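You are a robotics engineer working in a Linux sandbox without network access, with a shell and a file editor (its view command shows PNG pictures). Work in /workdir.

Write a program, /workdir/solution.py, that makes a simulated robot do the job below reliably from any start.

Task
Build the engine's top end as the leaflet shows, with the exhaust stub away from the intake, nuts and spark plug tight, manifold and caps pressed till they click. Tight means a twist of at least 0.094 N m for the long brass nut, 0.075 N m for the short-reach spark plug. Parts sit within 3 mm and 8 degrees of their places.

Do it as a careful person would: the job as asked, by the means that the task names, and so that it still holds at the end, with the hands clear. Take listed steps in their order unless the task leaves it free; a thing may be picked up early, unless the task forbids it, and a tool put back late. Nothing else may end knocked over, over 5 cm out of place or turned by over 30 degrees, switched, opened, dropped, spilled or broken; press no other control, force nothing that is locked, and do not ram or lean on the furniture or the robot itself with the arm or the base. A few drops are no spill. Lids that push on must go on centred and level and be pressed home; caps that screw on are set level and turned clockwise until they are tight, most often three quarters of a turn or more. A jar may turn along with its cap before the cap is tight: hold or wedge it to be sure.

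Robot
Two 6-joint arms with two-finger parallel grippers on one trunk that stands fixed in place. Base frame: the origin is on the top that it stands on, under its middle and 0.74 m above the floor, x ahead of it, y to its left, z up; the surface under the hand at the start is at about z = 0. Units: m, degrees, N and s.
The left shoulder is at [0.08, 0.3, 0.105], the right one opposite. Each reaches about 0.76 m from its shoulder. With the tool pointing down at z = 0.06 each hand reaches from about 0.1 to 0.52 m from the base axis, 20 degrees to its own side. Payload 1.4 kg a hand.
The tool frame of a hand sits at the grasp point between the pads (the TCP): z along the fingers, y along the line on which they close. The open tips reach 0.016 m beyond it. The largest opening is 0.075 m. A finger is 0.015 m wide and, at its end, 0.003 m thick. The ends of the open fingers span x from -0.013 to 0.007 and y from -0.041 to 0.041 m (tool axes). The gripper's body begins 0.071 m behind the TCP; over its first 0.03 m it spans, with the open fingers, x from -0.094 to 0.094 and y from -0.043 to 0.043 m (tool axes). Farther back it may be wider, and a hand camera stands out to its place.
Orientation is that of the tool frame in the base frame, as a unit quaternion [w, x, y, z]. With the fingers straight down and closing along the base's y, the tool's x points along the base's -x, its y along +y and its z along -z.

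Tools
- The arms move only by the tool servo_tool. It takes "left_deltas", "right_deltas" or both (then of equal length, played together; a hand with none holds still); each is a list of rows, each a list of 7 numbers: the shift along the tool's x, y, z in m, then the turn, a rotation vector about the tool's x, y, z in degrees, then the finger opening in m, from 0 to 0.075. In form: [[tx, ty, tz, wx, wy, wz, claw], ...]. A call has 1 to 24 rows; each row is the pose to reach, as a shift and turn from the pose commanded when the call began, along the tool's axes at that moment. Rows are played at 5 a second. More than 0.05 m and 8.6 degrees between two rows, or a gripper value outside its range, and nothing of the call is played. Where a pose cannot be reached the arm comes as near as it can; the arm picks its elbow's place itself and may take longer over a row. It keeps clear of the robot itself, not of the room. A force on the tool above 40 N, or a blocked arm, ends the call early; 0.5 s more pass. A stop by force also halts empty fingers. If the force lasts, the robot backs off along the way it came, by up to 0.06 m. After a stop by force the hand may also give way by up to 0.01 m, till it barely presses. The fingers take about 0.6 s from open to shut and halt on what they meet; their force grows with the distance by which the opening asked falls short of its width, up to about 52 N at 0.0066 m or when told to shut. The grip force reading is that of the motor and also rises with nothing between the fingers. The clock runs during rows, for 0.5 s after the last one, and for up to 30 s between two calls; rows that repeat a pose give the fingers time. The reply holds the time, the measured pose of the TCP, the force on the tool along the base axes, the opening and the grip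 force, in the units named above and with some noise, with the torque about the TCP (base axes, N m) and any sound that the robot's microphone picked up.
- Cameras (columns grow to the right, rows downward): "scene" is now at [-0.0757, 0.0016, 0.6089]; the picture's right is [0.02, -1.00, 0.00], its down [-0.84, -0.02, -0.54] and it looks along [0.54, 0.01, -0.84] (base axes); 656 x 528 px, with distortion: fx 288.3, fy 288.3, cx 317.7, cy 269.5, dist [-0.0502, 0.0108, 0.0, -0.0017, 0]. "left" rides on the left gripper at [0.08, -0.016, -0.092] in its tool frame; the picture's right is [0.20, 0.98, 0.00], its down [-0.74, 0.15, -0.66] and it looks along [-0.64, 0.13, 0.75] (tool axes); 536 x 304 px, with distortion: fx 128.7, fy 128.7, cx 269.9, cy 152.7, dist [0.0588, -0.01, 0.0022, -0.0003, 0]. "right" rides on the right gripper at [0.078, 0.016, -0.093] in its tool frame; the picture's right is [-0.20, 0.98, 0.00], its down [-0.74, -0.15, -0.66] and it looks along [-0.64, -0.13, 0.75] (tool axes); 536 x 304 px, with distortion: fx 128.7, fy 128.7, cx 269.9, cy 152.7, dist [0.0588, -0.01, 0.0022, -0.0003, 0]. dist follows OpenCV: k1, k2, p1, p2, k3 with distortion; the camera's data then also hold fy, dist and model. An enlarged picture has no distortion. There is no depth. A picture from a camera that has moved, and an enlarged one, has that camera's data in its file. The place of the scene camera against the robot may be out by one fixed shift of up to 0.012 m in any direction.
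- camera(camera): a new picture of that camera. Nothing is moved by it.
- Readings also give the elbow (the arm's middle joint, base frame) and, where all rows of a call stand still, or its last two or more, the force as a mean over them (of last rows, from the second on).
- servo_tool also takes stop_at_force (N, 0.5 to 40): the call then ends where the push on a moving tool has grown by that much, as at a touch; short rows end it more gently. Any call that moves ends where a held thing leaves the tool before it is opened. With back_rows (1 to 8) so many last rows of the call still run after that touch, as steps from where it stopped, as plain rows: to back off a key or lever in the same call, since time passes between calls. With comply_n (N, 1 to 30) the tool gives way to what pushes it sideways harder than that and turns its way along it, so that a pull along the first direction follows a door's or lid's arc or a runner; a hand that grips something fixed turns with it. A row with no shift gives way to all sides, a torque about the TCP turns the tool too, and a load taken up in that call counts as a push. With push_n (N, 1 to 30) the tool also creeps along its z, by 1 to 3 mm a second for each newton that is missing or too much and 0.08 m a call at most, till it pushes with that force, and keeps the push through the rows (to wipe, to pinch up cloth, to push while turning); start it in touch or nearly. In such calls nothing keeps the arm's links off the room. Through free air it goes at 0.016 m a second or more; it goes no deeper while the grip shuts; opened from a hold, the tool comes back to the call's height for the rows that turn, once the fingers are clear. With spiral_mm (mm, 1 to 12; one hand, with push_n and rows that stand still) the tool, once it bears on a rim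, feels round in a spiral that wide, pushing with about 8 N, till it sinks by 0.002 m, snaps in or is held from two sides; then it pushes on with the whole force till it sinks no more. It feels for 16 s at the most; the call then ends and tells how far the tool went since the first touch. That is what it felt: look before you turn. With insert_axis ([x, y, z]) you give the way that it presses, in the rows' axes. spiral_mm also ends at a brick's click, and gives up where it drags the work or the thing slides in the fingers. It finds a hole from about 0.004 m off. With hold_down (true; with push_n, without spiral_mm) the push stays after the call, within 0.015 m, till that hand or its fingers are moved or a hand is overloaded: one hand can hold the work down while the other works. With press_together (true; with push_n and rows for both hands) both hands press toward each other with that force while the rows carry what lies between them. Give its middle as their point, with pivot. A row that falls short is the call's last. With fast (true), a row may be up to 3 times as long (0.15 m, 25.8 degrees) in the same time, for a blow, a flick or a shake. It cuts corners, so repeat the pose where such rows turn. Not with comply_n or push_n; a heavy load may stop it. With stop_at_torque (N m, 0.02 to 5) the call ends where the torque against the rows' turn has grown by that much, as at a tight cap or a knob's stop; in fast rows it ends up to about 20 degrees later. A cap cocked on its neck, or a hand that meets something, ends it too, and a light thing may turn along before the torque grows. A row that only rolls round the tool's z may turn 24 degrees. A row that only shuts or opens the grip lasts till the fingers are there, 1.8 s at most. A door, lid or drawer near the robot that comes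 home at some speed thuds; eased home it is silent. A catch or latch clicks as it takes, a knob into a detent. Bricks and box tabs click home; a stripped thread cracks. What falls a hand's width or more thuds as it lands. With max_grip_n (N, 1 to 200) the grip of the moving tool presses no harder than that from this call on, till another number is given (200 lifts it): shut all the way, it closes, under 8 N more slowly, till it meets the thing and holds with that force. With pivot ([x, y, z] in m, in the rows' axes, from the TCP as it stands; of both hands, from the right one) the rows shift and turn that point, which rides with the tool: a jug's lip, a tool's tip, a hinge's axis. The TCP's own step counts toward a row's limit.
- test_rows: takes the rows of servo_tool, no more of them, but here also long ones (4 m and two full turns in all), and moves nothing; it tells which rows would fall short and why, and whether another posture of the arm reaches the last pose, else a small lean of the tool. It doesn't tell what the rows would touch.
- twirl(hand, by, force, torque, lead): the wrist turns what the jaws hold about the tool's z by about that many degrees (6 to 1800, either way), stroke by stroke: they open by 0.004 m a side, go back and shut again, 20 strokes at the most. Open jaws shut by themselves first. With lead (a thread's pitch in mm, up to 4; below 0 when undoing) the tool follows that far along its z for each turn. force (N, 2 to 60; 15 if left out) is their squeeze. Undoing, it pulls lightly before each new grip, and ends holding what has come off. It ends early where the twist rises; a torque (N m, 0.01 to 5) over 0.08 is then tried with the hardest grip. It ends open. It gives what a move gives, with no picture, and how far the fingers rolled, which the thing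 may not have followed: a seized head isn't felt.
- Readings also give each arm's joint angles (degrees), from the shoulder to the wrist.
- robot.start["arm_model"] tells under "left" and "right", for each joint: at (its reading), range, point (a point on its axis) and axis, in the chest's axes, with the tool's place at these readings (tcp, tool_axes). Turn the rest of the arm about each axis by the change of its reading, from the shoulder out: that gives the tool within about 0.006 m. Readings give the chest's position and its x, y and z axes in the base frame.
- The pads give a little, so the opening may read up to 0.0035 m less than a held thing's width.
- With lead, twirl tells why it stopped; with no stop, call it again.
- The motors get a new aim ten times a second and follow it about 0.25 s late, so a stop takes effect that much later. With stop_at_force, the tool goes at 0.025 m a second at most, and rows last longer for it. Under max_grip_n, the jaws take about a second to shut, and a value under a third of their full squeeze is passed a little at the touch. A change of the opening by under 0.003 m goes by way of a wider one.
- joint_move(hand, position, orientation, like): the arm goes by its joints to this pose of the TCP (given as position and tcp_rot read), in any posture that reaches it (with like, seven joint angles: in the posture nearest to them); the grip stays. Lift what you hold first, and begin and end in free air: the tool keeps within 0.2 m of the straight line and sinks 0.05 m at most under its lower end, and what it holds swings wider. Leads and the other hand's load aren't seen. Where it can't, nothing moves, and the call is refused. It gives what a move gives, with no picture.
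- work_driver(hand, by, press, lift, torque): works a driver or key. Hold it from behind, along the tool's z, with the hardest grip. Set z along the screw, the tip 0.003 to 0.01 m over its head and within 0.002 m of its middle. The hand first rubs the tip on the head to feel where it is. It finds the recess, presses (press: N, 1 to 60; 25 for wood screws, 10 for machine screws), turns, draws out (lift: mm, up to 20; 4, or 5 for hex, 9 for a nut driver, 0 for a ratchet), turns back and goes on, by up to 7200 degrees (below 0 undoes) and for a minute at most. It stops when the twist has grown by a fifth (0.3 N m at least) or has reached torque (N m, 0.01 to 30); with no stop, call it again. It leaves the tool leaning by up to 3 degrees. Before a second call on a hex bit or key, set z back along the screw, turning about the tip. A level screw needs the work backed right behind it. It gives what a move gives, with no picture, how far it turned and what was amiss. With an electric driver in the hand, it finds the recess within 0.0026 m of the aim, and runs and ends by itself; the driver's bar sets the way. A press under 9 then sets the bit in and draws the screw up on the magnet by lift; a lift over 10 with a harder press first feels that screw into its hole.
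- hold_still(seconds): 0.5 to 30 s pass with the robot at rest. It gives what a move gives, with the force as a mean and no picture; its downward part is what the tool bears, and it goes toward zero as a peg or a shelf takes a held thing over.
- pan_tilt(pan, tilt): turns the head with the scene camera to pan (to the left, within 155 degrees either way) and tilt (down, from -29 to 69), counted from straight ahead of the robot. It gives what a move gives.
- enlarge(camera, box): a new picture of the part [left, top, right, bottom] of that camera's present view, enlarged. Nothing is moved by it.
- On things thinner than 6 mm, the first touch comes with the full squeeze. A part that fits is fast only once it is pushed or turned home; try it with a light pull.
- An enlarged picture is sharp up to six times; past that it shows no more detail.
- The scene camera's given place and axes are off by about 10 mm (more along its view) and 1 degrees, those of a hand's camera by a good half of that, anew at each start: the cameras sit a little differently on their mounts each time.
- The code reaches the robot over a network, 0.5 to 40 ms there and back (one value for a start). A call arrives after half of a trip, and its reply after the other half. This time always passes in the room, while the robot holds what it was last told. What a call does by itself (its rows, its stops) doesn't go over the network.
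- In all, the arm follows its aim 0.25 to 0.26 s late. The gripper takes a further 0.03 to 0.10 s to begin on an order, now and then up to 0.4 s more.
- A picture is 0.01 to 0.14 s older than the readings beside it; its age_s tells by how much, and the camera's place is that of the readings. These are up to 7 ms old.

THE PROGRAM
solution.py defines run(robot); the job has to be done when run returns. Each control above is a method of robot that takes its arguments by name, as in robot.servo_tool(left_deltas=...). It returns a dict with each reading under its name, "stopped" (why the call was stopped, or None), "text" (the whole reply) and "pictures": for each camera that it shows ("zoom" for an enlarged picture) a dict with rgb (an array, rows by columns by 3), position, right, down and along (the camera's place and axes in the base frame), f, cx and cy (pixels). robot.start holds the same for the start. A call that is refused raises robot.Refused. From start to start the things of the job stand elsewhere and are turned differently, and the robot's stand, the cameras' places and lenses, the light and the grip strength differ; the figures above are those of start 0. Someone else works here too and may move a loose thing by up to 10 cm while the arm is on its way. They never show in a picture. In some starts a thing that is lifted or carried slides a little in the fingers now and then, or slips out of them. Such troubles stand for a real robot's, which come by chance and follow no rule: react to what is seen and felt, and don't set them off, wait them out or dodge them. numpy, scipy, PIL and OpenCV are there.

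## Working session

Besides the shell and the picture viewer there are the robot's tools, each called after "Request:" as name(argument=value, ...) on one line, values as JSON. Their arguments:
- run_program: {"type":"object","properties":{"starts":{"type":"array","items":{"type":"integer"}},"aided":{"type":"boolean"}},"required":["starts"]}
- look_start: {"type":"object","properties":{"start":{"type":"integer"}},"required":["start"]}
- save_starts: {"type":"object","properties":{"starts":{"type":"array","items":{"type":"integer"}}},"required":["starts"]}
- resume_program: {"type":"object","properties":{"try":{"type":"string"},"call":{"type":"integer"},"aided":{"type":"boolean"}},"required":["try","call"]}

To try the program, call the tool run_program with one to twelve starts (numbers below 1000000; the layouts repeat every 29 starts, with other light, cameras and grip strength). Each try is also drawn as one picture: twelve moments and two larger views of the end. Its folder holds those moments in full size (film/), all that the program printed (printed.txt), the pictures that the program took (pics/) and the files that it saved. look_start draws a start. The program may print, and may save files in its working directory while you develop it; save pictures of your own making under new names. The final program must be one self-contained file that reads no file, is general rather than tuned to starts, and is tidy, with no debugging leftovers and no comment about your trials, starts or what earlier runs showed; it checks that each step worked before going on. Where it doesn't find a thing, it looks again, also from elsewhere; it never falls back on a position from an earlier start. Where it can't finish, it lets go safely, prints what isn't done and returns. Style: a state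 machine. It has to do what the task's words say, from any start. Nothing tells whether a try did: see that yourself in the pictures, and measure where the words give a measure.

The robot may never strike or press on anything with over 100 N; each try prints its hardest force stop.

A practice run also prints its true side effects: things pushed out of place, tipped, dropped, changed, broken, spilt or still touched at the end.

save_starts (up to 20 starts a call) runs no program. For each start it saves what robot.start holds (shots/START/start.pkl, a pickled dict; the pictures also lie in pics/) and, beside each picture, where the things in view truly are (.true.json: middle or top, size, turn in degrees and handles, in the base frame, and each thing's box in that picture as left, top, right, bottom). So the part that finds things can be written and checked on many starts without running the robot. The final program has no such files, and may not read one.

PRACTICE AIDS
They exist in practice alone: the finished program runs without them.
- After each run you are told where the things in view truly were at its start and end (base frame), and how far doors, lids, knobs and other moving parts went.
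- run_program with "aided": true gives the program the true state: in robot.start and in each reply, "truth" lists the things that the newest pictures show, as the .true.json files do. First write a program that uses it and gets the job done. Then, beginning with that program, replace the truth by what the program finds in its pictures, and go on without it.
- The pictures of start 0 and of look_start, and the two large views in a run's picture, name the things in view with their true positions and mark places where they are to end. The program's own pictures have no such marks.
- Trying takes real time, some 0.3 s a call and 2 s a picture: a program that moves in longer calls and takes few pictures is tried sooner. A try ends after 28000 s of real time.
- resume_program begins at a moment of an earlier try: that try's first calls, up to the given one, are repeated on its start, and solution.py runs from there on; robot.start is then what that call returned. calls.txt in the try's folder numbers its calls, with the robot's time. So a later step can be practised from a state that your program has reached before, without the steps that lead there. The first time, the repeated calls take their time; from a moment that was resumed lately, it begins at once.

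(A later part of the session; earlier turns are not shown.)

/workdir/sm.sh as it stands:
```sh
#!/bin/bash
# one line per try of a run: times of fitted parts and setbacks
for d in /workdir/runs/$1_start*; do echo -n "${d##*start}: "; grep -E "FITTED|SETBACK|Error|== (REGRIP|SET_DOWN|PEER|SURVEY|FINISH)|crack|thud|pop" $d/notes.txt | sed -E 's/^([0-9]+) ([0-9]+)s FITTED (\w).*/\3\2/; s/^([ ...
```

Request:
run_program(starts=[0,1,3,8,9,10,13,16], aided=true)

```text
start 0: the program ran to its end; ended at 1612 s after 1443 calls; force stops 0; side effects: none; picture: runs/020_start0/film.png
truly, at the start (base frame, m): hollow dowel middle [0.487, -0.166, 0.01], turned 64.0 degrees; hollow dowel middle [0.28, -0.385, 0.019], turned -111.0 degrees; green base gasket middle [0.269, 0.19, 0.018], turned -86.0 degrees; finned cylinder middle [0.425, 0.123, 0.028], turned 174.0 degrees; copper head gasket middle [0.258, 0.29, 0.018], turned -90.0 degrees; cylinder head middle [0.393, 0.413, 0.012], turned -84.0 degrees; thick head washer middle [0.333, 0.321, 0.014], turned -89.0 degrees; thick head washer middle [0.344, 0.258, 0.019], turned -90.0 degrees; thick head washer middle [0.345, 0.211, 0.019], turned -90.0 degrees; thick head washer middle [0.329, 0.158, 0.011], turned -91.0 degrees; reed valve middle [0.305, -0.263, 0.027], turned 134.0 degrees; long brass nut middle [0.428, -0.113, 0.009], turned -100.0 degrees; long brass nut middle [0.352, -0.438, 0.009], turned -122.0 degrees; long brass nut middle [0.521, -0.385, 0.009], turned -32.0 degrees; long brass nut middle [0.357, -0.056, 0.017], turned 15.0 degrees; short-reach spark plug middle [0.446, -0.077, 0.034], turned 176.0 degrees
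truly, at the end (base frame, m): finned cylinder middle [0.31, 0.012, 0.113], turned -89.0 degrees; copper head gasket middle [0.31, 0.004, 0.142], turned -90.0 degrees; cylinder head middle [0.31, 0.004, 0.154], turned 90.0 degrees; thick head washer middle [0.291, -0.021, 0.168], turned -171.0 degrees; thick head washer middle [0.331, -0.021, 0.168], turned -59.0 degrees; thick head washer middle [0.29, 0.031, 0.168], turned -45.0 degrees; thick head washer middle [0.33, 0.031, 0.168], turned 112.0 degrees; long brass nut middle [0.29, 0.031, 0.178], turned -105.0 degrees; long brass nut middle [0.33, -0.021, 0.178], turned -58.0 degrees; long brass nut middle [0.33, 0.031, 0.178], turned -3.0 degrees; long brass nut middle [0.29, -0.021, 0.178], turned -3.0 degrees; short-reach spark plug middle [0.31, 0.004, 0.188], turned -165.0 degrees; orange suppressor cap middle [0.31, 0.004, 0.206], turned -68.0 degrees; intake manifold middle [0.31, -0.077, 0.091], turned -137.0 degrees; red dust cap middle [0.31, -0.077, 0.106], turned 117.0 degrees; sprocket drum middle [0.39, 0.61, 0.024], turned -90.0 degrees

start 1: the program ran to its end; ended at 1778 s after 2628 calls; force stops 0; side effects: te reed on the floor; picture: runs/020_start1/film.png
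truly, at the start (base frame, m): hollow dowel middle [0.097, -0.169, 0.01], turned -7.0 degrees; hollow dowel middle [0.155, -0.052, 0.01], turned 164.0 degrees; green base gasket middle [0.207, 0.28, 0.018], turned -90.0 degrees; finned cylinder middle [0.374, -0.008, 0.028], turned 57.0 degrees; copper head gasket middle [0.236, 0.379, 0.017], turned -98.0 degrees; cylinder head middle [0.388, 0.195, 0.012], turned 138.0 degrees; thick head washer middle [0.295, 0.407, 0.019], turned -90.0 degrees; thick head washer middle [0.295, 0.359, 0.019], turned -90.0 degrees; thick head washer middle [0.295, 0.311, 0.019], turned -90.0 degrees; thick head washer middle [0.264, 0.302, 0.011], turned -85.0 degrees; reed valve middle [0.4, -0.125, 0.018], turned -4.0 degrees; long brass nut middle [0.285, -0.358, 0.009], turned -129.0 degrees; long brass nut middle [0.074, -0.029, 0.009], turned -171.0 degrees; long brass nut middle [0.211, -0.177, 0.018], turned -31.0 degrees; long brass nut middle [0.28, -0.138, 0.018], turned 103.0 degrees; short-reach spark plug middle [0.223, -0.121, 0.043], turned 155.0 degrees
truly, at the end (base frame, m): hollow dowel middle [0.24, 0.131, 0.089], turned 177.0 degrees; green base gasket middle [0.26, 0.105, 0.085], turned -91.0 degrees; finned cylinder middle [0.261, 0.112, 0.113], turned -90.0 degrees; copper head gasket middle [0.26, 0.106, 0.142], turned -90.0 degrees; cylinder head middle [0.26, 0.105, 0.154], turned 90.0 degrees; thick head washer middle [0.28, 0.079, 0.168], turned 149.0 degrees; thick head washer middle [0.24, 0.131, 0.168], turned 135.0 degrees; thick head washer middle [0.28, 0.131, 0.168], turned 151.0 degrees; thick head washer middle [0.24, 0.079, 0.168], turned -113.0 degrees; long brass nut middle [0.28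, 0.079, 0.178], turned -44.0 degrees; long brass nut middle [0.28, 0.131, 0.178], turned 62.0 degrees; long brass nut middle [0.24, 0.131, 0.178], turned 24.0 degrees; long brass nut middle [0.24, 0.079, 0.178], turned 124.0 degrees; short-reach spark plug middle [0.26, 0.105, 0.188], turned 154.0 degrees; orange suppressor cap middle [0.26, 0.105, 0.206], turned -61.0 degrees; top end leaflet middle [0.572, 0.082, 0.133], turned -91.0 degrees
 os.path.exists('/workdir/STOP'): raise TimeoutError('dev limit')
                                                                              ^^^^^^^^^^^^^^^^^^^^^^^^^^^^^^^
TimeoutError: dev limit

start 3: the program ran to its end; ended at 1691 s after 1208 calls; force stops 0; side effects: none; picture: runs/020_start3/film.png
truly, at the start (base frame, m): hollow dowel middle [0.42, -0.215, 0.01], turned -136.0 degrees; hollow dowel middle [0.335, -0.146, 0.019], turned 105.0 degrees; green base gasket middle [0.257, 0.28, 0.018], turned -90.0 degrees; finned cylinder middle [0.437, 0.494, 0.028], turned 109.0 degrees; copper head gasket middle [0.258, 0.39, 0.018], turned -90.0 degrees; cylinder head middle [0.421, 0.178, 0.012], turned 53.0 degrees; thick head washer middle [0.346, 0.407, 0.019], turned -91.0 degrees; thick head washer middle [0.315, 0.36, 0.011], turned -91.0 degrees; thick head washer middle [0.316, 0.327, 0.011], turned -89.0 degrees; thick head washer middle [0.33, 0.289, 0.011], turned -88.0 degrees; reed valve middle [0.23, -0.053, 0.011], turned -179.0 degrees; long brass nut middle [0.464, -0.26, 0.009], turned -158.0 degrees; long brass nut middle [0.091, -0.158, 0.009], turned 13.0 degrees; long brass nut middle [0.184, 0.187, 0.009], turned -110.0 degrees; short-reach spark plug middle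 [0.412, -0.081, 0.034], turned -69.0 degrees; orange suppressor cap middle [0.087, -0.079, 0.022], turned 60.0 degrees
truly, at the end (base frame, m): green base gasket middle [0.31, 0.105, 0.085], turned -90.0 degrees; finned cylinder middle [0.311, 0.113, 0.113], turned -90.0 degrees; copper head gasket middle [0.311, 0.105, 0.142], turned -90.0 degrees; cylinder head middle [0.31, 0.106, 0.154], turned 90.0 degrees; thick head washer middle [0.331, 0.131, 0.168], turned 151.0 degrees; thick head washer middle [0.29, 0.132, 0.168], turned -140.0 degrees; thick head washer middle [0.33, 0.079, 0.168], turned -143.0 degrees; thick head washer middle [0.291, 0.079, 0.168], turned -133.0 degrees; reed valve middle [0.23, -0.053, 0.011], turned -179.0 degrees; long brass nut middle [0.29, 0.131, 0.178], turned -168.0 degrees; long brass nut middle [0.33, 0.131, 0.178], turned 95.0 degrees; long brass nut middle [0.33, 0.079, 0.178], turned -138.0 degrees; short-reach spark plug middle [0.412, -0.081, 0.034], turned -69.0 degrees; orange suppressor cap middle [0.087, -0.079, 0.022], turned 60.0 degrees; intake manifold middle [0.439, 0.066, 0.017], turned -112.0 degrees; red dust cap middle [0.303, -0.066, 0.006], turned -15.0 degrees
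Not done (the part is nowhere to be seen): nut, spark plug, suppressor cap, reed valve, manifold, red cap

start 8: the program ran to its end; ended at 1581 s after 1127 calls; force stops 0; side effects: none; picture: runs/020_start8/film.png
truly, at the start (base frame, m): hollow dowel middle [0.498, -0.169, 0.01], turned 168.0 degrees; hollow dowel middle [0.294, -0.332, 0.019], turned -117.0 degrees; green base gasket middle [0.257, 0.137, 0.018], turned -92.0 degrees; finned cylinder middle [0.44, 0.123, 0.028], turned 163.0 degrees; copper head gasket middle [0.258, 0.24, 0.018], turned -90.0 degrees; cylinder head middle [0.09, 0.13, 0.012], turned -120.0 degrees; thick head washer middle [0.331, 0.268, 0.011], turned -86.0 degrees; thick head washer middle [0.33, 0.198, 0.011], turned -84.0 degrees; thick head washer middle [0.311, 0.15, 0.011], turned -87.0 degrees; thick head washer middle [0.345, 0.113, 0.019], turned -90.0 degrees; reed valve middle [0.268, -0.486, 0.018], turned -77.0 degrees; long brass nut middle [0.408, -0.064, 0.009], turned 30.0 degrees; long brass nut middle [0.629, -0.369, 0.009], turned 75.0 degrees; long brass nut middle [0.449, -0.307, 0.009], turned 19.0 degrees; long brass nut middle [0.22, -0.16, 0.009], turned 141.0 degrees; short-reach spark plug middle [0.488, -0.341, 0.034], turned -173.0 degrees
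truly, at the end (base frame, m): hollow dowel middle [0.29, -0.019, 0.089], turned -113.0 degrees; finned cylinder middle [0.31, -0.038, 0.113], turned -91.0 degrees; cylinder head middle [0.311, -0.045, 0.154], turned -90.0 degrees; thick head washer middle [0.331, -0.019, 0.168], turned -115.0 degrees; thick head washer middle [0.29, -0.071, 0.168], turned -130.0 degrees; thick head washer middle [0.29, -0.018, 0.168], turned 93.0 degrees; thick head washer middle [0.33, -0.071, 0.168], turned 112.0 degrees; long brass nut middle [0.33, -0.019, 0.178], turned -69.0 degrees; long brass nut middle [0.29, -0.071, 0.178], turned 83.0 degrees; long brass nut middle [0.33, -0.071, 0.178], turned 63.0 degrees; long brass nut middle [0.29, -0.019, 0.178], turned -167.0 degrees; short-reach spark plug middle [0.311, -0.045, 0.188], turned -105.0 degrees; orange suppressor cap middle [0.311, -0.045, 0.206], turned -127.0 degrees; intake manifold middle [0.31, -0.127, 0.091], turned 53.0 degrees; red dust cap middle [0.31, -0.127, 0.105], turned 10.0 degrees; sprocket drum middle [0.39, 0.56, 0.024], turned -90.0 degrees

start 9: the program ran to its end; ended at 1478 s after 1288 calls; force stops 0; side effects: none; picture: runs/020_start9/film.png
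truly, at the start (base frame, m): hollow dowel middle [0.357, -0.296, 0.019], turned 29.0 degrees; hollow dowel middle [0.4, 0.063, 0.01], turned -35.0 degrees; green base gasket middle [0.261, 0.232, 0.018], turned -88.0 degrees; finned cylinder middle [0.442, 0.199, 0.028], turned 68.0 degrees; copper head gasket middle [0.281, 0.329, 0.018], turned -95.0 degrees; cylinder head middle [0.509, 0.342, 0.012], turned -12.0 degrees; thick head washer middle [0.345, 0.354, 0.019], turned -91.0 degrees; thick head washer middle [0.345, 0.309, 0.019], turned -90.0 degrees; thick head washer middle [0.345, 0.267, 0.019], turned -92.0 degrees; thick head washer middle [0.333, 0.235, 0.014], turned -88.0 degrees; reed valve middle [0.364, -0.224, 0.027], turned -161.0 degrees; long brass nut middle [0.114, -0.238, 0.009], turned -138.0 degrees; long brass nut middle [0.496, -0.235, 0.009], turned 6.0 degrees; long brass nut middle [0.49, -0.346, 0.009], turned -37.0 degrees; long brass nut middle [0.123, -0.057, 0.009], turned -11.0 degrees; short-reach spark plug middle [0.054, -0.207, 0.048], turned 14.0 degrees
truly, at the end (base frame, m): hollow dowel middle [0.33, 0.029, 0.089], turned -52.0 degrees; green base gasket middle [0.31, 0.055, 0.085], turned -91.0 degrees; finned cylinder middle [0.31, 0.062, 0.113], turned -90.0 degrees; copper head gasket middle [0.31, 0.055, 0.142], turned 90.0 degrees; cylinder head middle [0.31, 0.055, 0.154], turned -90.0 degrees; thick head washer middle [0.33, 0.029, 0.168], turned -48.0 degrees; thick head washer middle [0.29, 0.081, 0.168], turned 139.0 degrees; thick head washer middle [0.33, 0.081, 0.168], turned 172.0 degrees; thick head washer middle [0.29, 0.029, 0.168], turned -3.0 degrees; reed valve middle [0.364, -0.224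, 0.027], turned -161.0 degrees; long brass nut middle [0.114, -0.238, 0.009], turned -138.0 degrees; long brass nut middle [0.33, 0.081, 0.178], turned 7.0 degrees; long brass nut middle [0.29, 0.081, 0.178], turned 13.0 degrees; long brass nut middle [0.33, 0.029, 0.178], turned 29.0 degrees; short-reach spark plug middle [0.061, -0.214, 0.048], turned 3.0 degrees; orange suppressor cap middle [0.24, -0.202, 0.031], turned -171.0 degrees
Not done (a pose is out of reach): nut, spark plug, suppressor cap, reed valve, manifold, red cap

start 10: the program ran to its end; ended at 1626 s after 1112 calls; force stops 0; side effects: none; picture: runs/020_start10/film.png
truly, at the start (base frame, m): hollow dowel middle [0.42, -0.023, 0.01], turned -15.0 degrees; hollow dowel middle [0.497, -0.005, 0.01], turned 11.0 degrees; green base gasket middle [0.258, 0.23, 0.018], turned -90.0 degrees; finned cylinder middle [0.443, 0.29, 0.028], turned 145.0 degrees; copper head gasket middle [0.269, 0.328, 0.018], turned -90.0 degrees; cylinder head middle [0.429, 0.44, 0.012], turned -155.0 degrees; thick head washer middle [0.328, 0.359, 0.011], turned -90.0 degrees; thick head washer middle [0.333, 0.318, 0.011], turned -87.0 degrees; thick head washer middle [0.345, 0.261, 0.019], turned -90.0 degrees; thick head washer middle [0.329, 0.222, 0.011], turned -92.0 degrees; reed valve middle [0.266, -0.078, 0.018], turned -99.0 degrees; long brass nut middle [0.467, 0.073, 0.009], turned -97.0 degrees; long brass nut middle [0.4, -0.063, 0.009], turned 161.0 degrees; long brass nut middle [0.175, -0.158, 0.009], turned -175.0 degrees; long brass nut middle [0.153, 0.049, 0.009], turned 16.0 degrees; short-reach spark plug middle [0.063, -0.206, 0.048], turned 89.0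 degrees
truly, at the end (base frame, m): hollow dowel middle [0.33, 0.029, 0.089], turned -22.0 degrees; hollow dowel middle [0.29, 0.081, 0.089], turned -7.0 degrees; green base gasket middle [0.311, 0.055, 0.085], turned -90.0 degrees; finned cylinder middle [0.31, 0.063, 0.113], turned -90.0 degrees; copper head gasket middle [0.31, 0.055, 0.142], turned -90.0 degrees; cylinder head middle [0.31, 0.054, 0.154], turned 90.0 degrees; thick head washer middle [0.29, 0.082, 0.168], turned -158.0 degrees; thick head washer middle [0.291, 0.029, 0.168], turned -135.0 degrees; thick head washer middle [0.33, 0.029, 0.168], turned -47.0 degrees; thick head washer middle [0.33, 0.081, 0.168], turned -99.0 degrees; reed valve middle [0.266, -0.078, 0.018], turned -99.0 degrees; long brass nut middle [0.29, 0.081, 0.178], turned -100.0 degrees; long brass nut middle [0.33, 0.081, 0.178], turned 97.0 degrees; long brass nut middle [0.29, 0.029, 0.178], turned 111.0 degrees; long brass nut middle [0.33, 0.029, 0.178], turned 29.0 degrees; short-reach spark plug middle [0.07, -0.201, 0.048], turned 77.0 degrees
Not done (the part is nowhere to be seen): spark plug, suppressor cap, reed valve, manifold, red cap

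start 13: the program ran to its end; ended at 1250 s after 871 calls; force stops 0; side effects: none; picture: runs/020_start13/film.png
truly, at the start (base frame, m): hollow dowel middle [0.296, -0.328, 0.019], turned 82.0 degrees; hollow dowel middle [0.143, -0.092, 0.01], turned -159.0 degrees; green base gasket middle [0.257, 0.13, 0.018], turned -90.0 degrees; finned cylinder middle [0.468, 0.312, 0.028], turned -24.0 degrees; copper head gasket middle [0.259, 0.238, 0.018], turned -87.0 degrees; cylinder head middle [0.42, 0.084, 0.012], turned -151.0 degrees; thick head washer middle [0.332, 0.256, 0.011], turned -84.0 degrees; thick head washer middle [0.313, 0.148, 0.011], turned -93.0 degrees; thick head washer middle [0.345, 0.161, 0.019], turned -90.0 degrees; thick head washer middle [0.345, 0.113, 0.019], turned -90.0 degrees; reed valve middle [0.439, -0.197, 0.018], turned -154.0 degrees; long brass nut middle [0.194, -0.116, 0.009], turned -153.0 degrees; long brass nut middle [0.363, -0.321, 0.018], turned 12.0 degrees; long brass nut middle [0.31, -0.47, 0.009], turned -174.0 degrees; short-reach spark plug middle [0.204, -0.047, 0.034], turned 177.0 degrees; orange suppressor cap middle [0.158, -0.227, 0.022], turned 26.0 degrees
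truly, at the end (base frame, m): green base gasket middle [0.309, -0.045, 0.085], turned -90.0 degrees; finned cylinder middle [0.311, -0.037, 0.113], turned -90.0 degrees; copper head gasket middle [0.31, -0.045, 0.142], turned -91.0 degrees; cylinder head middle [0.31, -0.045, 0.154], turned -90.0 degrees; thick head washer middle [0.29, -0.071, 0.168], turned -131.0 degrees; thick head washer middle [0.291, -0.019, 0.168], turned -60.0 degrees; thick head washer middle [0.33, -0.071, 0.168], turned -64.0 degrees; long brass nut middle [0.29, -0.071, 0.178], turned 56.0 degrees; long brass nut middle [0.33, -0.019, 0.178], turned 174.0 degrees; long brass nut middle [0.29, -0.019, 0.178], turned 70.0 degrees; long brass nut middle [0.33, -0.071, 0.178], turned -119.0 degrees; short-reach spark plug middle [0.31, -0.045, 0.188], turned 134.0 degrees; orange suppressor cap middle [0.31, -0.045, 0.206], turned 175.0 degrees; intake manifold middle [0.31, -0.127, 0.091], turned 18.0 degrees; red dust cap middle [0.31, -0.127, 0.105], turned -79.0 degrees; sprocket drum middle [0.39, 0.56, 0.024], turned -90.0 degrees

start 16: the program ran to its end; ended at 1227 s after 824 calls; force stops 0; side effects: none; picture: runs/020_start16/film.png
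truly, at the start (base frame, m): hollow dowel middle [0.125, -0.436, 0.01], turned 116.0 degrees; hollow dowel middle [0.475, -0.11, 0.01], turned 11.0 degrees; green base gasket middle [0.266, 0.141, 0.018], turned -88.0 degrees; finned cylinder middle [0.457, -0.015, 0.028], turned 109.0 degrees; copper head gasket middle [0.258, 0.24, 0.018], turned -90.0 degrees; cylinder head middle [0.435, 0.124, 0.012], turned -149.0 degrees; thick head washer middle [0.345, 0.257, 0.019], turned -90.0 degrees; thick head washer middle [0.332, 0.195, 0.011], turned -94.0 degrees; thick head washer middle [0.345, 0.161, 0.019], turned -90.0 degrees; thick head washer middle [0.345, 0.113, 0.019], turned -90.0 degrees; reed valve middle [0.113, -0.175, 0.018], turned -137.0 degrees; long brass nut middle [0.38, -0.177, 0.007], turned -151.0 degrees; long brass nut middle [0.187, -0.055, 0.009], turned -160.0 degrees; long brass nut middle [0.19, -0.111, 0.009], turned 20.0 degrees; long brass nut middle [0.264, -0.271, 0.018], turned -133.0 degrees; short-reach spark plug middle [0.303, 0.058, 0.012], turned 119.0 degrees
truly, at the end (base frame, m): finned cylinder middle [0.31, -0.038, 0.113], turned -90.0 degrees; copper head gasket middle [0.31, -0.046, 0.142], turned -90.0 degrees; cylinder head middle [0.31, -0.046, 0.154], turned 90.0 degrees; thick head washer middle [0.33, -0.019, 0.168], turned -72.0 degrees; thick head washer middle [0.317, 0.2, 0.016], turned -179.0 degrees; thick head washer middle [0.33, -0.072, 0.168], turned 0.0 degrees; thick head washer middle [0.29, -0.019, 0.168], turned -45.0 degrees; reed valve middle [0.113, -0.175, 0.018], turned -137.0 degrees; long brass nut middle [0.38, -0.177, 0.007], turned -151.0 degrees; long brass nut middle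 [0.187, -0.055, 0.009], turned -160.0 degrees; long brass nut middle [0.19, -0.111, 0.009], turned 20.0 degrees; long brass nut middle [0.264, -0.271, 0.018], turned -133.0 degrees; short-reach spark plug middle [0.303, 0.058, 0.012], turned 119.0 degrees; orange suppressor cap middle [0.338, -0.354, 0.031], turned -147.0 degrees; intake manifold middle [0.272, -0.47, 0.017], turned -47.0 degrees; red dust cap middle [0.418, -0.439, 0.006], turned 48.0 degrees
Not done (the part is nowhere to be seen): washer, nut, nut, nut, nut, spark plug, suppressor cap, reed valve, manifold, red cap
```

```bash
cd /workdir; ./sm.sh 020
```

```text
0: d124 d167 b216 [178 part isn't where it was seen] <178 SURVEY> c278 h306 h348 w392 w425 [360 fingers missed the part] [376 fingers missed the part] w550 w593 n722 n851 n984 [653 part isn't where it was seen] <654 SURVEY> [1120 part isn't where it was seen] <1121 SURVEY> <1169 SET_DOWN> n1357 s1472 s1508 r1539 m1578 r1606 <1441 FINISH> wall 3501 cpu 259
1: d166 d213 b257 <227 SET_DOWN> c317 h345 h376 w413 w448 w487 w525 n665 n806 n936 n1069 s1183 s1228 [834 part isn't on the engine] <834 SURVEY> {853 thud} [1269 stopped in row 22 (left hand): the] [1608 a pose is out of reach] [1948 a pose is out of reach] [2288 a pose is out of reach]     if time.time() - DEV.wall > DEV.limit or os.path.exists('/workdir/ TimeoutError: dev limit wall 3883 cpu 410
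10: d102 d150 <129 SET_DOWN> b208 <206 SET_DOWN> c279 h314 h341 w390 w479 w539 w589 n718 n842 n980 n1138 [720 part isn't where it was seen] <720 SURVEY> [790 part isn't where it was seen] <790 SURVEY> [917 part isn't where it was seen] <917 SURVEY> <1072 PEER> <1111 FINISH> wall 3299 cpu 387
13: d115 d152 b187 c217 h257 h294 w345 w381 w414 w463 n590 n713 n836 <623 SET_DOWN> n1000 s1096 s1138 r1172 m1207 r1243 <869 FINISH> wall 2414 cpu 177
16: d217 [168 part isn't where it was seen] <168 SURVEY> d312 <290 REGRIP> <304 REGRIP> <318 REGRIP> <329 REGRIP> b442 <366 SET_DOWN> c506 h535 h568 w692 w742 w796 [617 fingers missed the part] [624 part isn't where it was seen] <624 SURVEY> [644 fingers missed the part] <655 PEER> <820 PEER> <823 FINISH> wall 2219 cpu 327
3: d213 d268 b304 c340 h371 h414 w459 w502 [367 part isn't where it was seen] <368 SURVEY> w571 w614 n739 n894 n1032 <745 PEER> [792 part isn't where it was seen] <792 SURVEY> [893 part isn't where it was seen] <893 SURVEY> <984 PEER> [1083 part isn't where it was seen] <1083 SURVEY> [1140 part isn't where it was seen] <1140 SURVEY> <1207 FINISH> wall 3030 cpu 363
8: d121 d159 b204 [189 a finger landed on something] <217 SET_DOWN> c314 h347 <345 SET_DOWN> h415 w475 w560 w636 w701 [576 part isn't where it was seen] <576 SURVEY> n846 n986 [771 part doesn't show in the fingers] [777 part doesn't show in the fingers] {778 thud} [779 stopped in row 5 (right hand): the] <779 SURVEY> [797 part isn't where it was seen] <797 SURVEY> n1198 n1322 s1417 s1450 r1501 m1536 r1574 <1125 FINISH> wall 3179 cpu 268
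9: [54 part isn't where it was seen] <54 SURVEY> d197 <151 SET_DOWN> d315 <234 SET_DOWN> b381 c441 h483 h507 <472 SET_DOWN> <503 SET_DOWN> w676 w735 w797 w856 n990 n1126 n1254 [866 a pose is out of reach] [894 a pose is out of reach] [904 a pose is out of reach] [931 a pose is out of reach] [968 a pose is out of reach] [997 a pose is out of reach] [1031 a pose is out of reach] [1061 a pose is out of reach] [1091 a pose is out of reach] [1125 a pose is out of reach] [1160 a pose is out of reach] [1197 a pose is out of reach] [1236 a pose is out of reach] [1278 a pose is out of reach] <1278 FINISH> wall 3146 cpu 418
```

```bash
cd /workdir; ls; wc -l src/*; cat src/k_builder.py
```

```text
build.py
dev
ed.py
kin0.py
lt.py
marks
mk.py
mont.py
mp.py
n.sh
pics
runs
shots
sm.sh
solution.py
src
src_017
start0
tmp
v.sh
   217 src/a_geometry.py
   245 src/b_shapes.py
   196 src/c_vision.py
   158 src/d_kinematics.py
   149 src/e_world.py
   231 src/f_seeing.py
   274 src/g_robot.py
   339 src/h_planning.py
   153 src/i_surveying.py
   207 src/j_handling.py
   397 src/k_builder.py
  2566 total


# ---------------------------------------------------------------- the state machine

class State(enum.Enum):
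    WAKE = "wake"
    SURVEY = "survey"
    SEARCH = "search"
    PEER = "peer"
    CHOOSE = "choose"
    APPROACH = "approach"
    DRAG = "drag"
    TAKE = "take"
    SET_DOWN = "set_down"
    OFFER = "offer"
    ALIGN = "align"
    ENTER = "enter"
    SLIDE = "slide"
    SCREW = "screw"
    TIGHTEN = "tighten"
    PRESS = "press"
    RELEASE = "release"
    CHECK = "check"
    REGRIP = "regrip"
    RECOVER = "recover"
    FINISH = "finish"
    DONE = "done"


class Builder:
    """Each state is the method of that name. It does one thing and returns the state to go on with."""

    PATIENCE = 14

    def __init__(self, robot):
        self.world = World()
        self.rig = Rig(robot, self.world)
        self.todo = list(STEPS)
        self.arm = self.part = self.grasp = self.stage = self.fitter = None
        self.calibrated = self.guided = self.fast = False
        self.failed, self.setbacks, self.offers, self.drags = [], [], 0, 0

    @property
    def step(self):
        return self.todo[0]

    def work(self, state):
        while state is not State.DONE:
            snapshot(self, state)  #D
            try:
                state = getattr(self, state.value)()
            except Setback as setback:
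                note("SETBACK", setback)  #D
                self.setbacks.append(str(setback))
                state = State.RECOVER
            if len(self.setbacks) >= self.PATIENCE and state is not State.DONE:
                state = State.FINISH

    # -- finding

    def wake(self):
        rig = self.rig
        for arm in rig.arms:
            arm.play(arm.rows([READY], 45))
            find_mount(arm)
            arm.play(arm.rows([PARKED], 45))
        rig.call("pan_tilt", pan=0, tilt=64)
        rig.lenses["scene"] = View(rig.call("camera", camera="scene")["pictures"]["scene"])
        find_bench(rig)
        find_leaflet(rig)
        return State.SURVEY

    def survey(self):
        world, rig = self.world, self.rig
        rig.park()
        views = scene_tiles(rig)
        for view in views:
            anchor(world, view, rig.head_pose)
        for view in views:
            view.T = rig.head_pose()
        for kind in KINDS:
            discover(world, views, kind, open_ground(world))
        world.unseen = table_spots(world)
        for view in views:
            world.unseen = world.unseen[~in_sight(view, world.unseen, world.bodies())]
        if not self.calibrated:
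            for arm in rig.arms:
                find_arm(arm)
            self.calibrated = True
        return State.SEARCH

    def search(self):
        """Looks with a hand's camera at parts that showed faintly and, while one is missing, where no picture has."""
        world, doubts = self.world, self.world.doubts
        blind = world.unseen[:0] if world.complete else world.unseen
        if not doubts and not len(blind):
            return State.CHOOSE
        views, seen = look_out(self.rig, np.array([*(part.middle for part in doubts), *blind]))
        world.unseen = np.delete(world.unseen, np.flatnonzero(seen[len(doubts):]), 0)
        note("looked", len(views), len(world.unseen))  #D
        for part in itertools.compress(doubts, seen):
            part.score = CLEAR
            if views:
                confirm(world, max(views, key=lambda view: view.inside(part.middle)), part)
        for kind in KINDS:
            discover(world, views, kind, open_ground(world))
        return State.SEARCH

    def peer(self):
        """Looks from close by at a part that seems to be beyond gripping."""
        world = self.world
        part = max(world.loose(self.step.kind), key=lambda each: each.eye[2])
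        world.parts.remove(part)
        if part.eye[2] < 400:
            world.mirages.append(part)
        discover(world, look_out(self.rig, part.middle[None])[0], part.kind, open_ground(world))
        return State.SEARCH

    # -- fetching

    def plan(self, parts, arms):
        plans = [(Planner(self.world, arms, self.step, part, self.failed).plan(part.T), part) for part in parts]
        (cost, grasp, stage), part = min(plans, key=lambda each: each[0].cost)
        if grasp:
            self.arm, self.part, self.grasp, self.stage = grasp.arm, part, grasp, stage
            note("plan", cost, self.arm.hand, grasp.lean, grasp.why, grasp.grounded, part.middle, stage and tilt_of(stage.T))  #D
        return grasp is not None

    def choose(self):
        if not self.todo:
            return State.FINISH
        parts = self.world.loose(self.step.kind)
        if not parts:
            self.setbacks += ["the part is nowhere to be seen"] * (self.PATIENCE // 2)
            self.world.unseen, self.world.mirages = table_spots(self.world), []
            return State.SEARCH
        if not self.plan(parts, self.rig.arms):
            self.setbacks.append("there is no way to grip the part")
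            return State.PEER
        return State.APPROACH

    def approach(self):
        arm, part = self.arm, self.part
        self.failed += [(arm, self.grasp.tool)] * 2
        arm.other.make_way(part.middle)
        arm.travel(arm.told(self.grasp.over(HOVER)), claw=self.grasp.opening)
        del self.failed[-2:]
        if not self.sighted():
            self.world.parts.remove(part)
            self.world.mirages.append(part)
            raise Setback("the part isn't where it was seen")
        if self.drags < 3 and dragging(self.world, [arm], part):
            return State.DRAG
        return State.TAKE if self.plan([part], [arm]) else State.CHOOSE

    def sighted(self):
        """Whether the hand's camera shows the part, at once or from a little higher."""
        arm, part = self.arm, self.part
        for higher in (raised(arm, arm.aim, 12), None):
            view = arm.look(part.middle, min(380.0, 1.2 * zoom_for(part.kind)))
            anchor(self.world, view, arm.camera_pose)
            confirm(self.world, view, part)
            if not part.suspect or higher is None:
                return not part.suspect
            arm.play(arm.rows([higher], 5) + [higher] * 4)

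    def drag(self):
        """Draws a washer away from what it lies against, so that the fingers get round it."""
        arm, tool, step = dragging(self.world, [self.arm], self.part)
        self.drags += 1
        arm.travel(arm.told(shift(z=HOVER) @ tool), claw=0)
        anchor(self.world, arm.look(self.part.middle, 380), arm.camera_pose)
        arm.settle(shift(z=8) @ tool, 1.0, 3.0, 3)
        arm.move(shift(z=-2) @ tool, 5)
        arm.play([arm.bearing(shift(*share * step) @ tool, 3) for share in np.linspace(0, 1.25, 8)])
        note("dragged", gap(tool, arm.tool), step)  #D
        self.part.T = shift(*gap(tool, arm.tool)[:2]) @ self.part.T
        arm.move(shift(*step[:2], HOVER) @ tool, 10)
        return State.CHOOSE

    def take(self):
        arm, grasp, part = self.arm, self.grasp, self.part
        if norm(gap(arm.tool, grasp.over(HOVER))) > 25:
            self.failed.append((arm, arm.tool))
            self.offers += 1
            if self.offers % 4:
                return State.APPROACH
            arm.travel(arm.told(grasp.over(HOVER)))
        self.failed.append((arm, grasp.tool))
        arm.claw, self.offers = grasp.opening, 0
        arm.settle(grasp.over(4), 1.0, 3.0, 3)
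        if grasp.grounded:
            arm.move(shift(z=-1.5) @ grasp.tool, 8)
            arm.play([arm.bearing(grasp.tool, 5 if part.kind.height < 4 else 2)])
        else:
            arm.settle(grasp.tool, 1.2, 1.5, 2, 10)
        if gap(grasp.tool, arm.tool)[2] > 4 and grasp.snug:
            arm.play([arm.told(shift(*aside) @ grasp.tool) for aside in (*coil(2.5, 14), (0, 0))])
        if gap(grasp.tool, arm.tool)[2] > 4:
            raise Setback("a finger landed on something")
        arm.jaws(0, max_grip_n=part.kind.squeeze)
        nominal = inv(grasp_pose(grasp.hold, grasp.azimuth, grasp.lean))
        note("closed", arm.opening, gap(grasp.tool, arm.tool))  #D
        if not self.gripping:
            raise Setback("the fingers missed the part")
        self.world.parts.remove(part)
        arm.held, arm.grip = part, nudged(nominal, gap(nominal, inv(arm.tool) @ grasp.T) * (1, 0, 1, 0, 1, 0))
        if arm.move(shift(z=16) @ grasp.tool, 8)[2] > 12.5:
            arm.move(grasp.tool)
            self.let_go(grasp.opening)
            raise Setback("what the fingers hold doesn't come up")
        arm.move(grasp.over(HOVER), 12)
        return State.SET_DOWN if self.stage else State.OFFER

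    @property
    def gripping(self):
        kind = self.part.kind
        return any(hold.width - 4.5 < self.arm.opening < hold.width * (1.18 if kind.period == 60 else 1.02) + 0.5
                   for hold in kind.holds)

    def set_down(self):
        """Puts the part on the table, to be taken again in a better way."""
        arm, part = self.arm, self.part
        stage = self.stage or Planner(self.world, [arm], self.step, part, []).rest(self.grasp)
        held, kind = stage.tool @ arm.grip, part.kind
        tool = shift(*(stage.T - held)[:2, 3], kind.underside(stage.T) - kind.underside(held)) @ stage.tool
        arm.other.make_way(stage.T[:3, 3])
        arm.travel(arm.told(stage.over(HOVER)))
        anchor(self.world, arm.look(stage.T[:3, 3], 220), arm.camera_pose)
        arm.settle(shift(z=gap(stage.tool, stage.over(HOVER))[2]) @ tool, 1.0, 3.0, 3)
        arm.move(shift(z=-2) @ tool, 5)
        part.T, part.eye = arm.tool @ arm.grip, arm.camera_pose()[:3, 3]
        self.let_go(stage.opening)
        arm.move(stage.over(HOVER), 10)
        return State.CHOOSE

    def let_go(self, opening):
        arm = self.arm
        arm.held = self.stage = None
        self.world.parts.append(self.part)
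        arm.play([arm.aim] * 3, [arm.opening + 3.5, opening, opening], max_grip_n=200)

    # -- fitting

    def place(self):
        placing = Placing(self.arm, self.step, self.arm.grip, max(self.grasp.width, self.arm.opening), self.world.solids())
        note("placing", placing.cost, yaw_of(placing.seat), placing.release, placing.swing)  #D
        self.fitter = Fitter(self.arm, self.step, placing)
        return placing.cost < math.inf

    def offer(self):
        arm = self.arm
        self.offers += 1
        if self.offers > 8 or not self.place():
            self.setbacks.append("the part can't be fitted as it is held")
            return State.SET_DOWN
        if norm(gap(arm.tool, self.fitter.hover)) > 12:
            arm.travel(arm.told(self.fitter.hover))
            anchor(self.world, arm.look(self.step.seat[:3, 3] * (1, 1, 0.7), 220), arm.camera_pose)
        if not self.gripping:
            raise Setback("the part has slipped")
        inspect(arm)
        return State.ALIGN if self.place() and norm(gap(arm.tool, self.fitter.hover)) < 20 else State.OFFER

    def align(self):
        self.arm.settle(self.fitter.tool(self.step.entry + 3), 0.7, 1.5, 3)
        self.rig.heard.clear()
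        self.fast = False
        return State.ENTER

    def onward(self, state):
        """That state if the part is on its guide; else the part is lifted to be offered again."""
        if self.guided:
            return state
        self.arm.move(self.fitter.hover, 10)
        return State.OFFER

    def enter(self):
        fitter, thread = self.fitter, self.step.thread
        self.guided = fitter.enter(min(3.2 + 0.6 * self.offers, 5.5))
        self.guided = self.guided and (not thread or fitter.engage())
        return self.onward(State.SCREW if thread else State.SLIDE)

    def slide(self):
        release = self.fitter.placing.release
        height = self.fitter.lower(release - (0.5 if release else 4), release + 1.5)
        self.guided = self.fast = height < min(max(self.step.entry - 6, release + 2), self.step.slide[2] + 20)
        return self.onward(State.RELEASE)

    def screw(self):
        self.fitter.run_down(min(self.fitter.offset[2] + 1.5, self.step.thread.depth))
        return State.TIGHTEN

    def tighten(self):
        self.fast = any(self.fitter.tighten() for _ in range(6))
        return State.RELEASE

    def press(self):
        fitter = self.fitter
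        self.fast = False
        self.fast = fitter.press(gap(fitter.seat, self.part.T)[2])
        self.arm.claw = fitter.placing.opening
        self.arm.move(fitter.hover, 10)
        return State.CHECK

    def release(self):
        arm, fitter = self.arm, self.fitter
        self.part.T = arm.tool @ arm.grip
        note("released", fitter.offset)  #D
        self.let_go(fitter.placing.opening)
        arm.move(fitter.hover, 15)
        return State.CHECK

    def check(self):
        world, arm, part, step, seat = self.world, self.arm, self.part, self.step, self.fitter.seat
        part.T = seat
        spot, reach = part.middle + (0, 0, step.entry / 2), part.kind.radius + step.entry / 2
        least = TRACE if part.kind is DOWEL else 0.45
        views = self.rig.onlookers(arm, spot, reach) + [arm.look(part.middle, zoom_for(part.kind))]
        anchor(world, views[-1], arm.camera_pose)
        score, height = height_on_guide(world, views, part, seat, step.entry)
        if score < least:
            arm.watch()
            views = self.rig.onlookers(arm, spot, reach) + [arm.look(spot, 38000 / reach)]
            score, height = height_on_guide(world, views, part, seat, step.entry)
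        if score < least:
            world.parts.remove(part)
            self.guided = False
            raise Setback("the part isn't on the engine")
        part.T = shift(z=height) @ seat
        if height > step.slide[1] + 2.5 or not self.fast:
            self.setbacks.append("the part isn't home")
            return State.REGRIP
        if step.clicks and not self.fitter.clicked:
            return State.PRESS
        note("FITTED", part.kind.name)  #D
        part.T, part.fitted, self.guided = seat, True, False
        self.todo.pop(0)
        self.failed, self.setbacks, self.offers, self.drags = [], [], 0, 0
        return State.CHOOSE

    def regrip(self):
        """Takes hold of a part that is on its guide but not home."""
        arm, fitter, part = self.arm, self.fitter, self.part
        if norm(gap(arm.tool, fitter.hover)) > 12:
            arm.travel(arm.told(fitter.hover))
        height = part.T[2, 3] - fitter.seat[2, 3]
        arm.settle(fitter.tool(max(height, fitter.placing.release)), 1.5, 2.0, 2, 10)
        arm.jaws(0, max_grip_n=part.kind.squeeze)
        if not self.gripping:
            raise Setback("the fingers missed the part")
        self.world.parts.remove(part)
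        arm.held = part
        if self.step.clicks:
            self.guided = False
            return self.onward(State.OFFER)
        return State.ENTER if height > self.step.entry - 3.5 else State.SCREW if self.step.thread else State.SLIDE

    # -- when something has gone wrong

    def recover(self):
        arm = self.arm
        if self.world.leaflet is None:
            return State.WAKE
        if arm and arm.held and self.guided:
            return State.RELEASE
        if arm and arm.held and arm.opening < 3:
            arm.held = None
        if arm and room(arm, arm.q, self.world.solids(), arm.opening, arm.carried) < 8:
            if not arm.held:
                arm.claw = max(arm.opening + 6, self.grasp.opening)
            higher = raised(arm, arm.q, 30)
            arm.play(arm.rows([arm.q, arm.q if higher is None else higher], 10))
        if arm and arm.other.watching and "reach" in self.setbacks[-1]:
            arm.other.park()
        if arm and arm.held:
            return State.SET_DOWN if self.stage or not self.gripping or self.offers > 2 else State.OFFER
        if self.guided:
            return State.CHECK
        return State.CHOOSE if self.world.complete and self.calibrated else State.SURVEY

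    def finish(self):
        """Lets go, clears the hands and tells what isn't done."""
        endings = [self.recover] if self.setbacks else []
        endings += [lambda: self.arm and self.arm.held and (self.release if self.guided else self.set_down)()]
        for ending in endings + [arm.park for arm in self.rig.arms if self.world.leaflet is not None]:
            try:
                ending()
            except Setback as setback:
                print("While stopping:", setback)
        if self.todo:
            print(f"Not done ({self.setbacks[-1]}):", ", ".join(step.kind.name for step in self.todo))
        return State.DONE


def run(robot):
    Builder(robot).work(State.WAKE)
```

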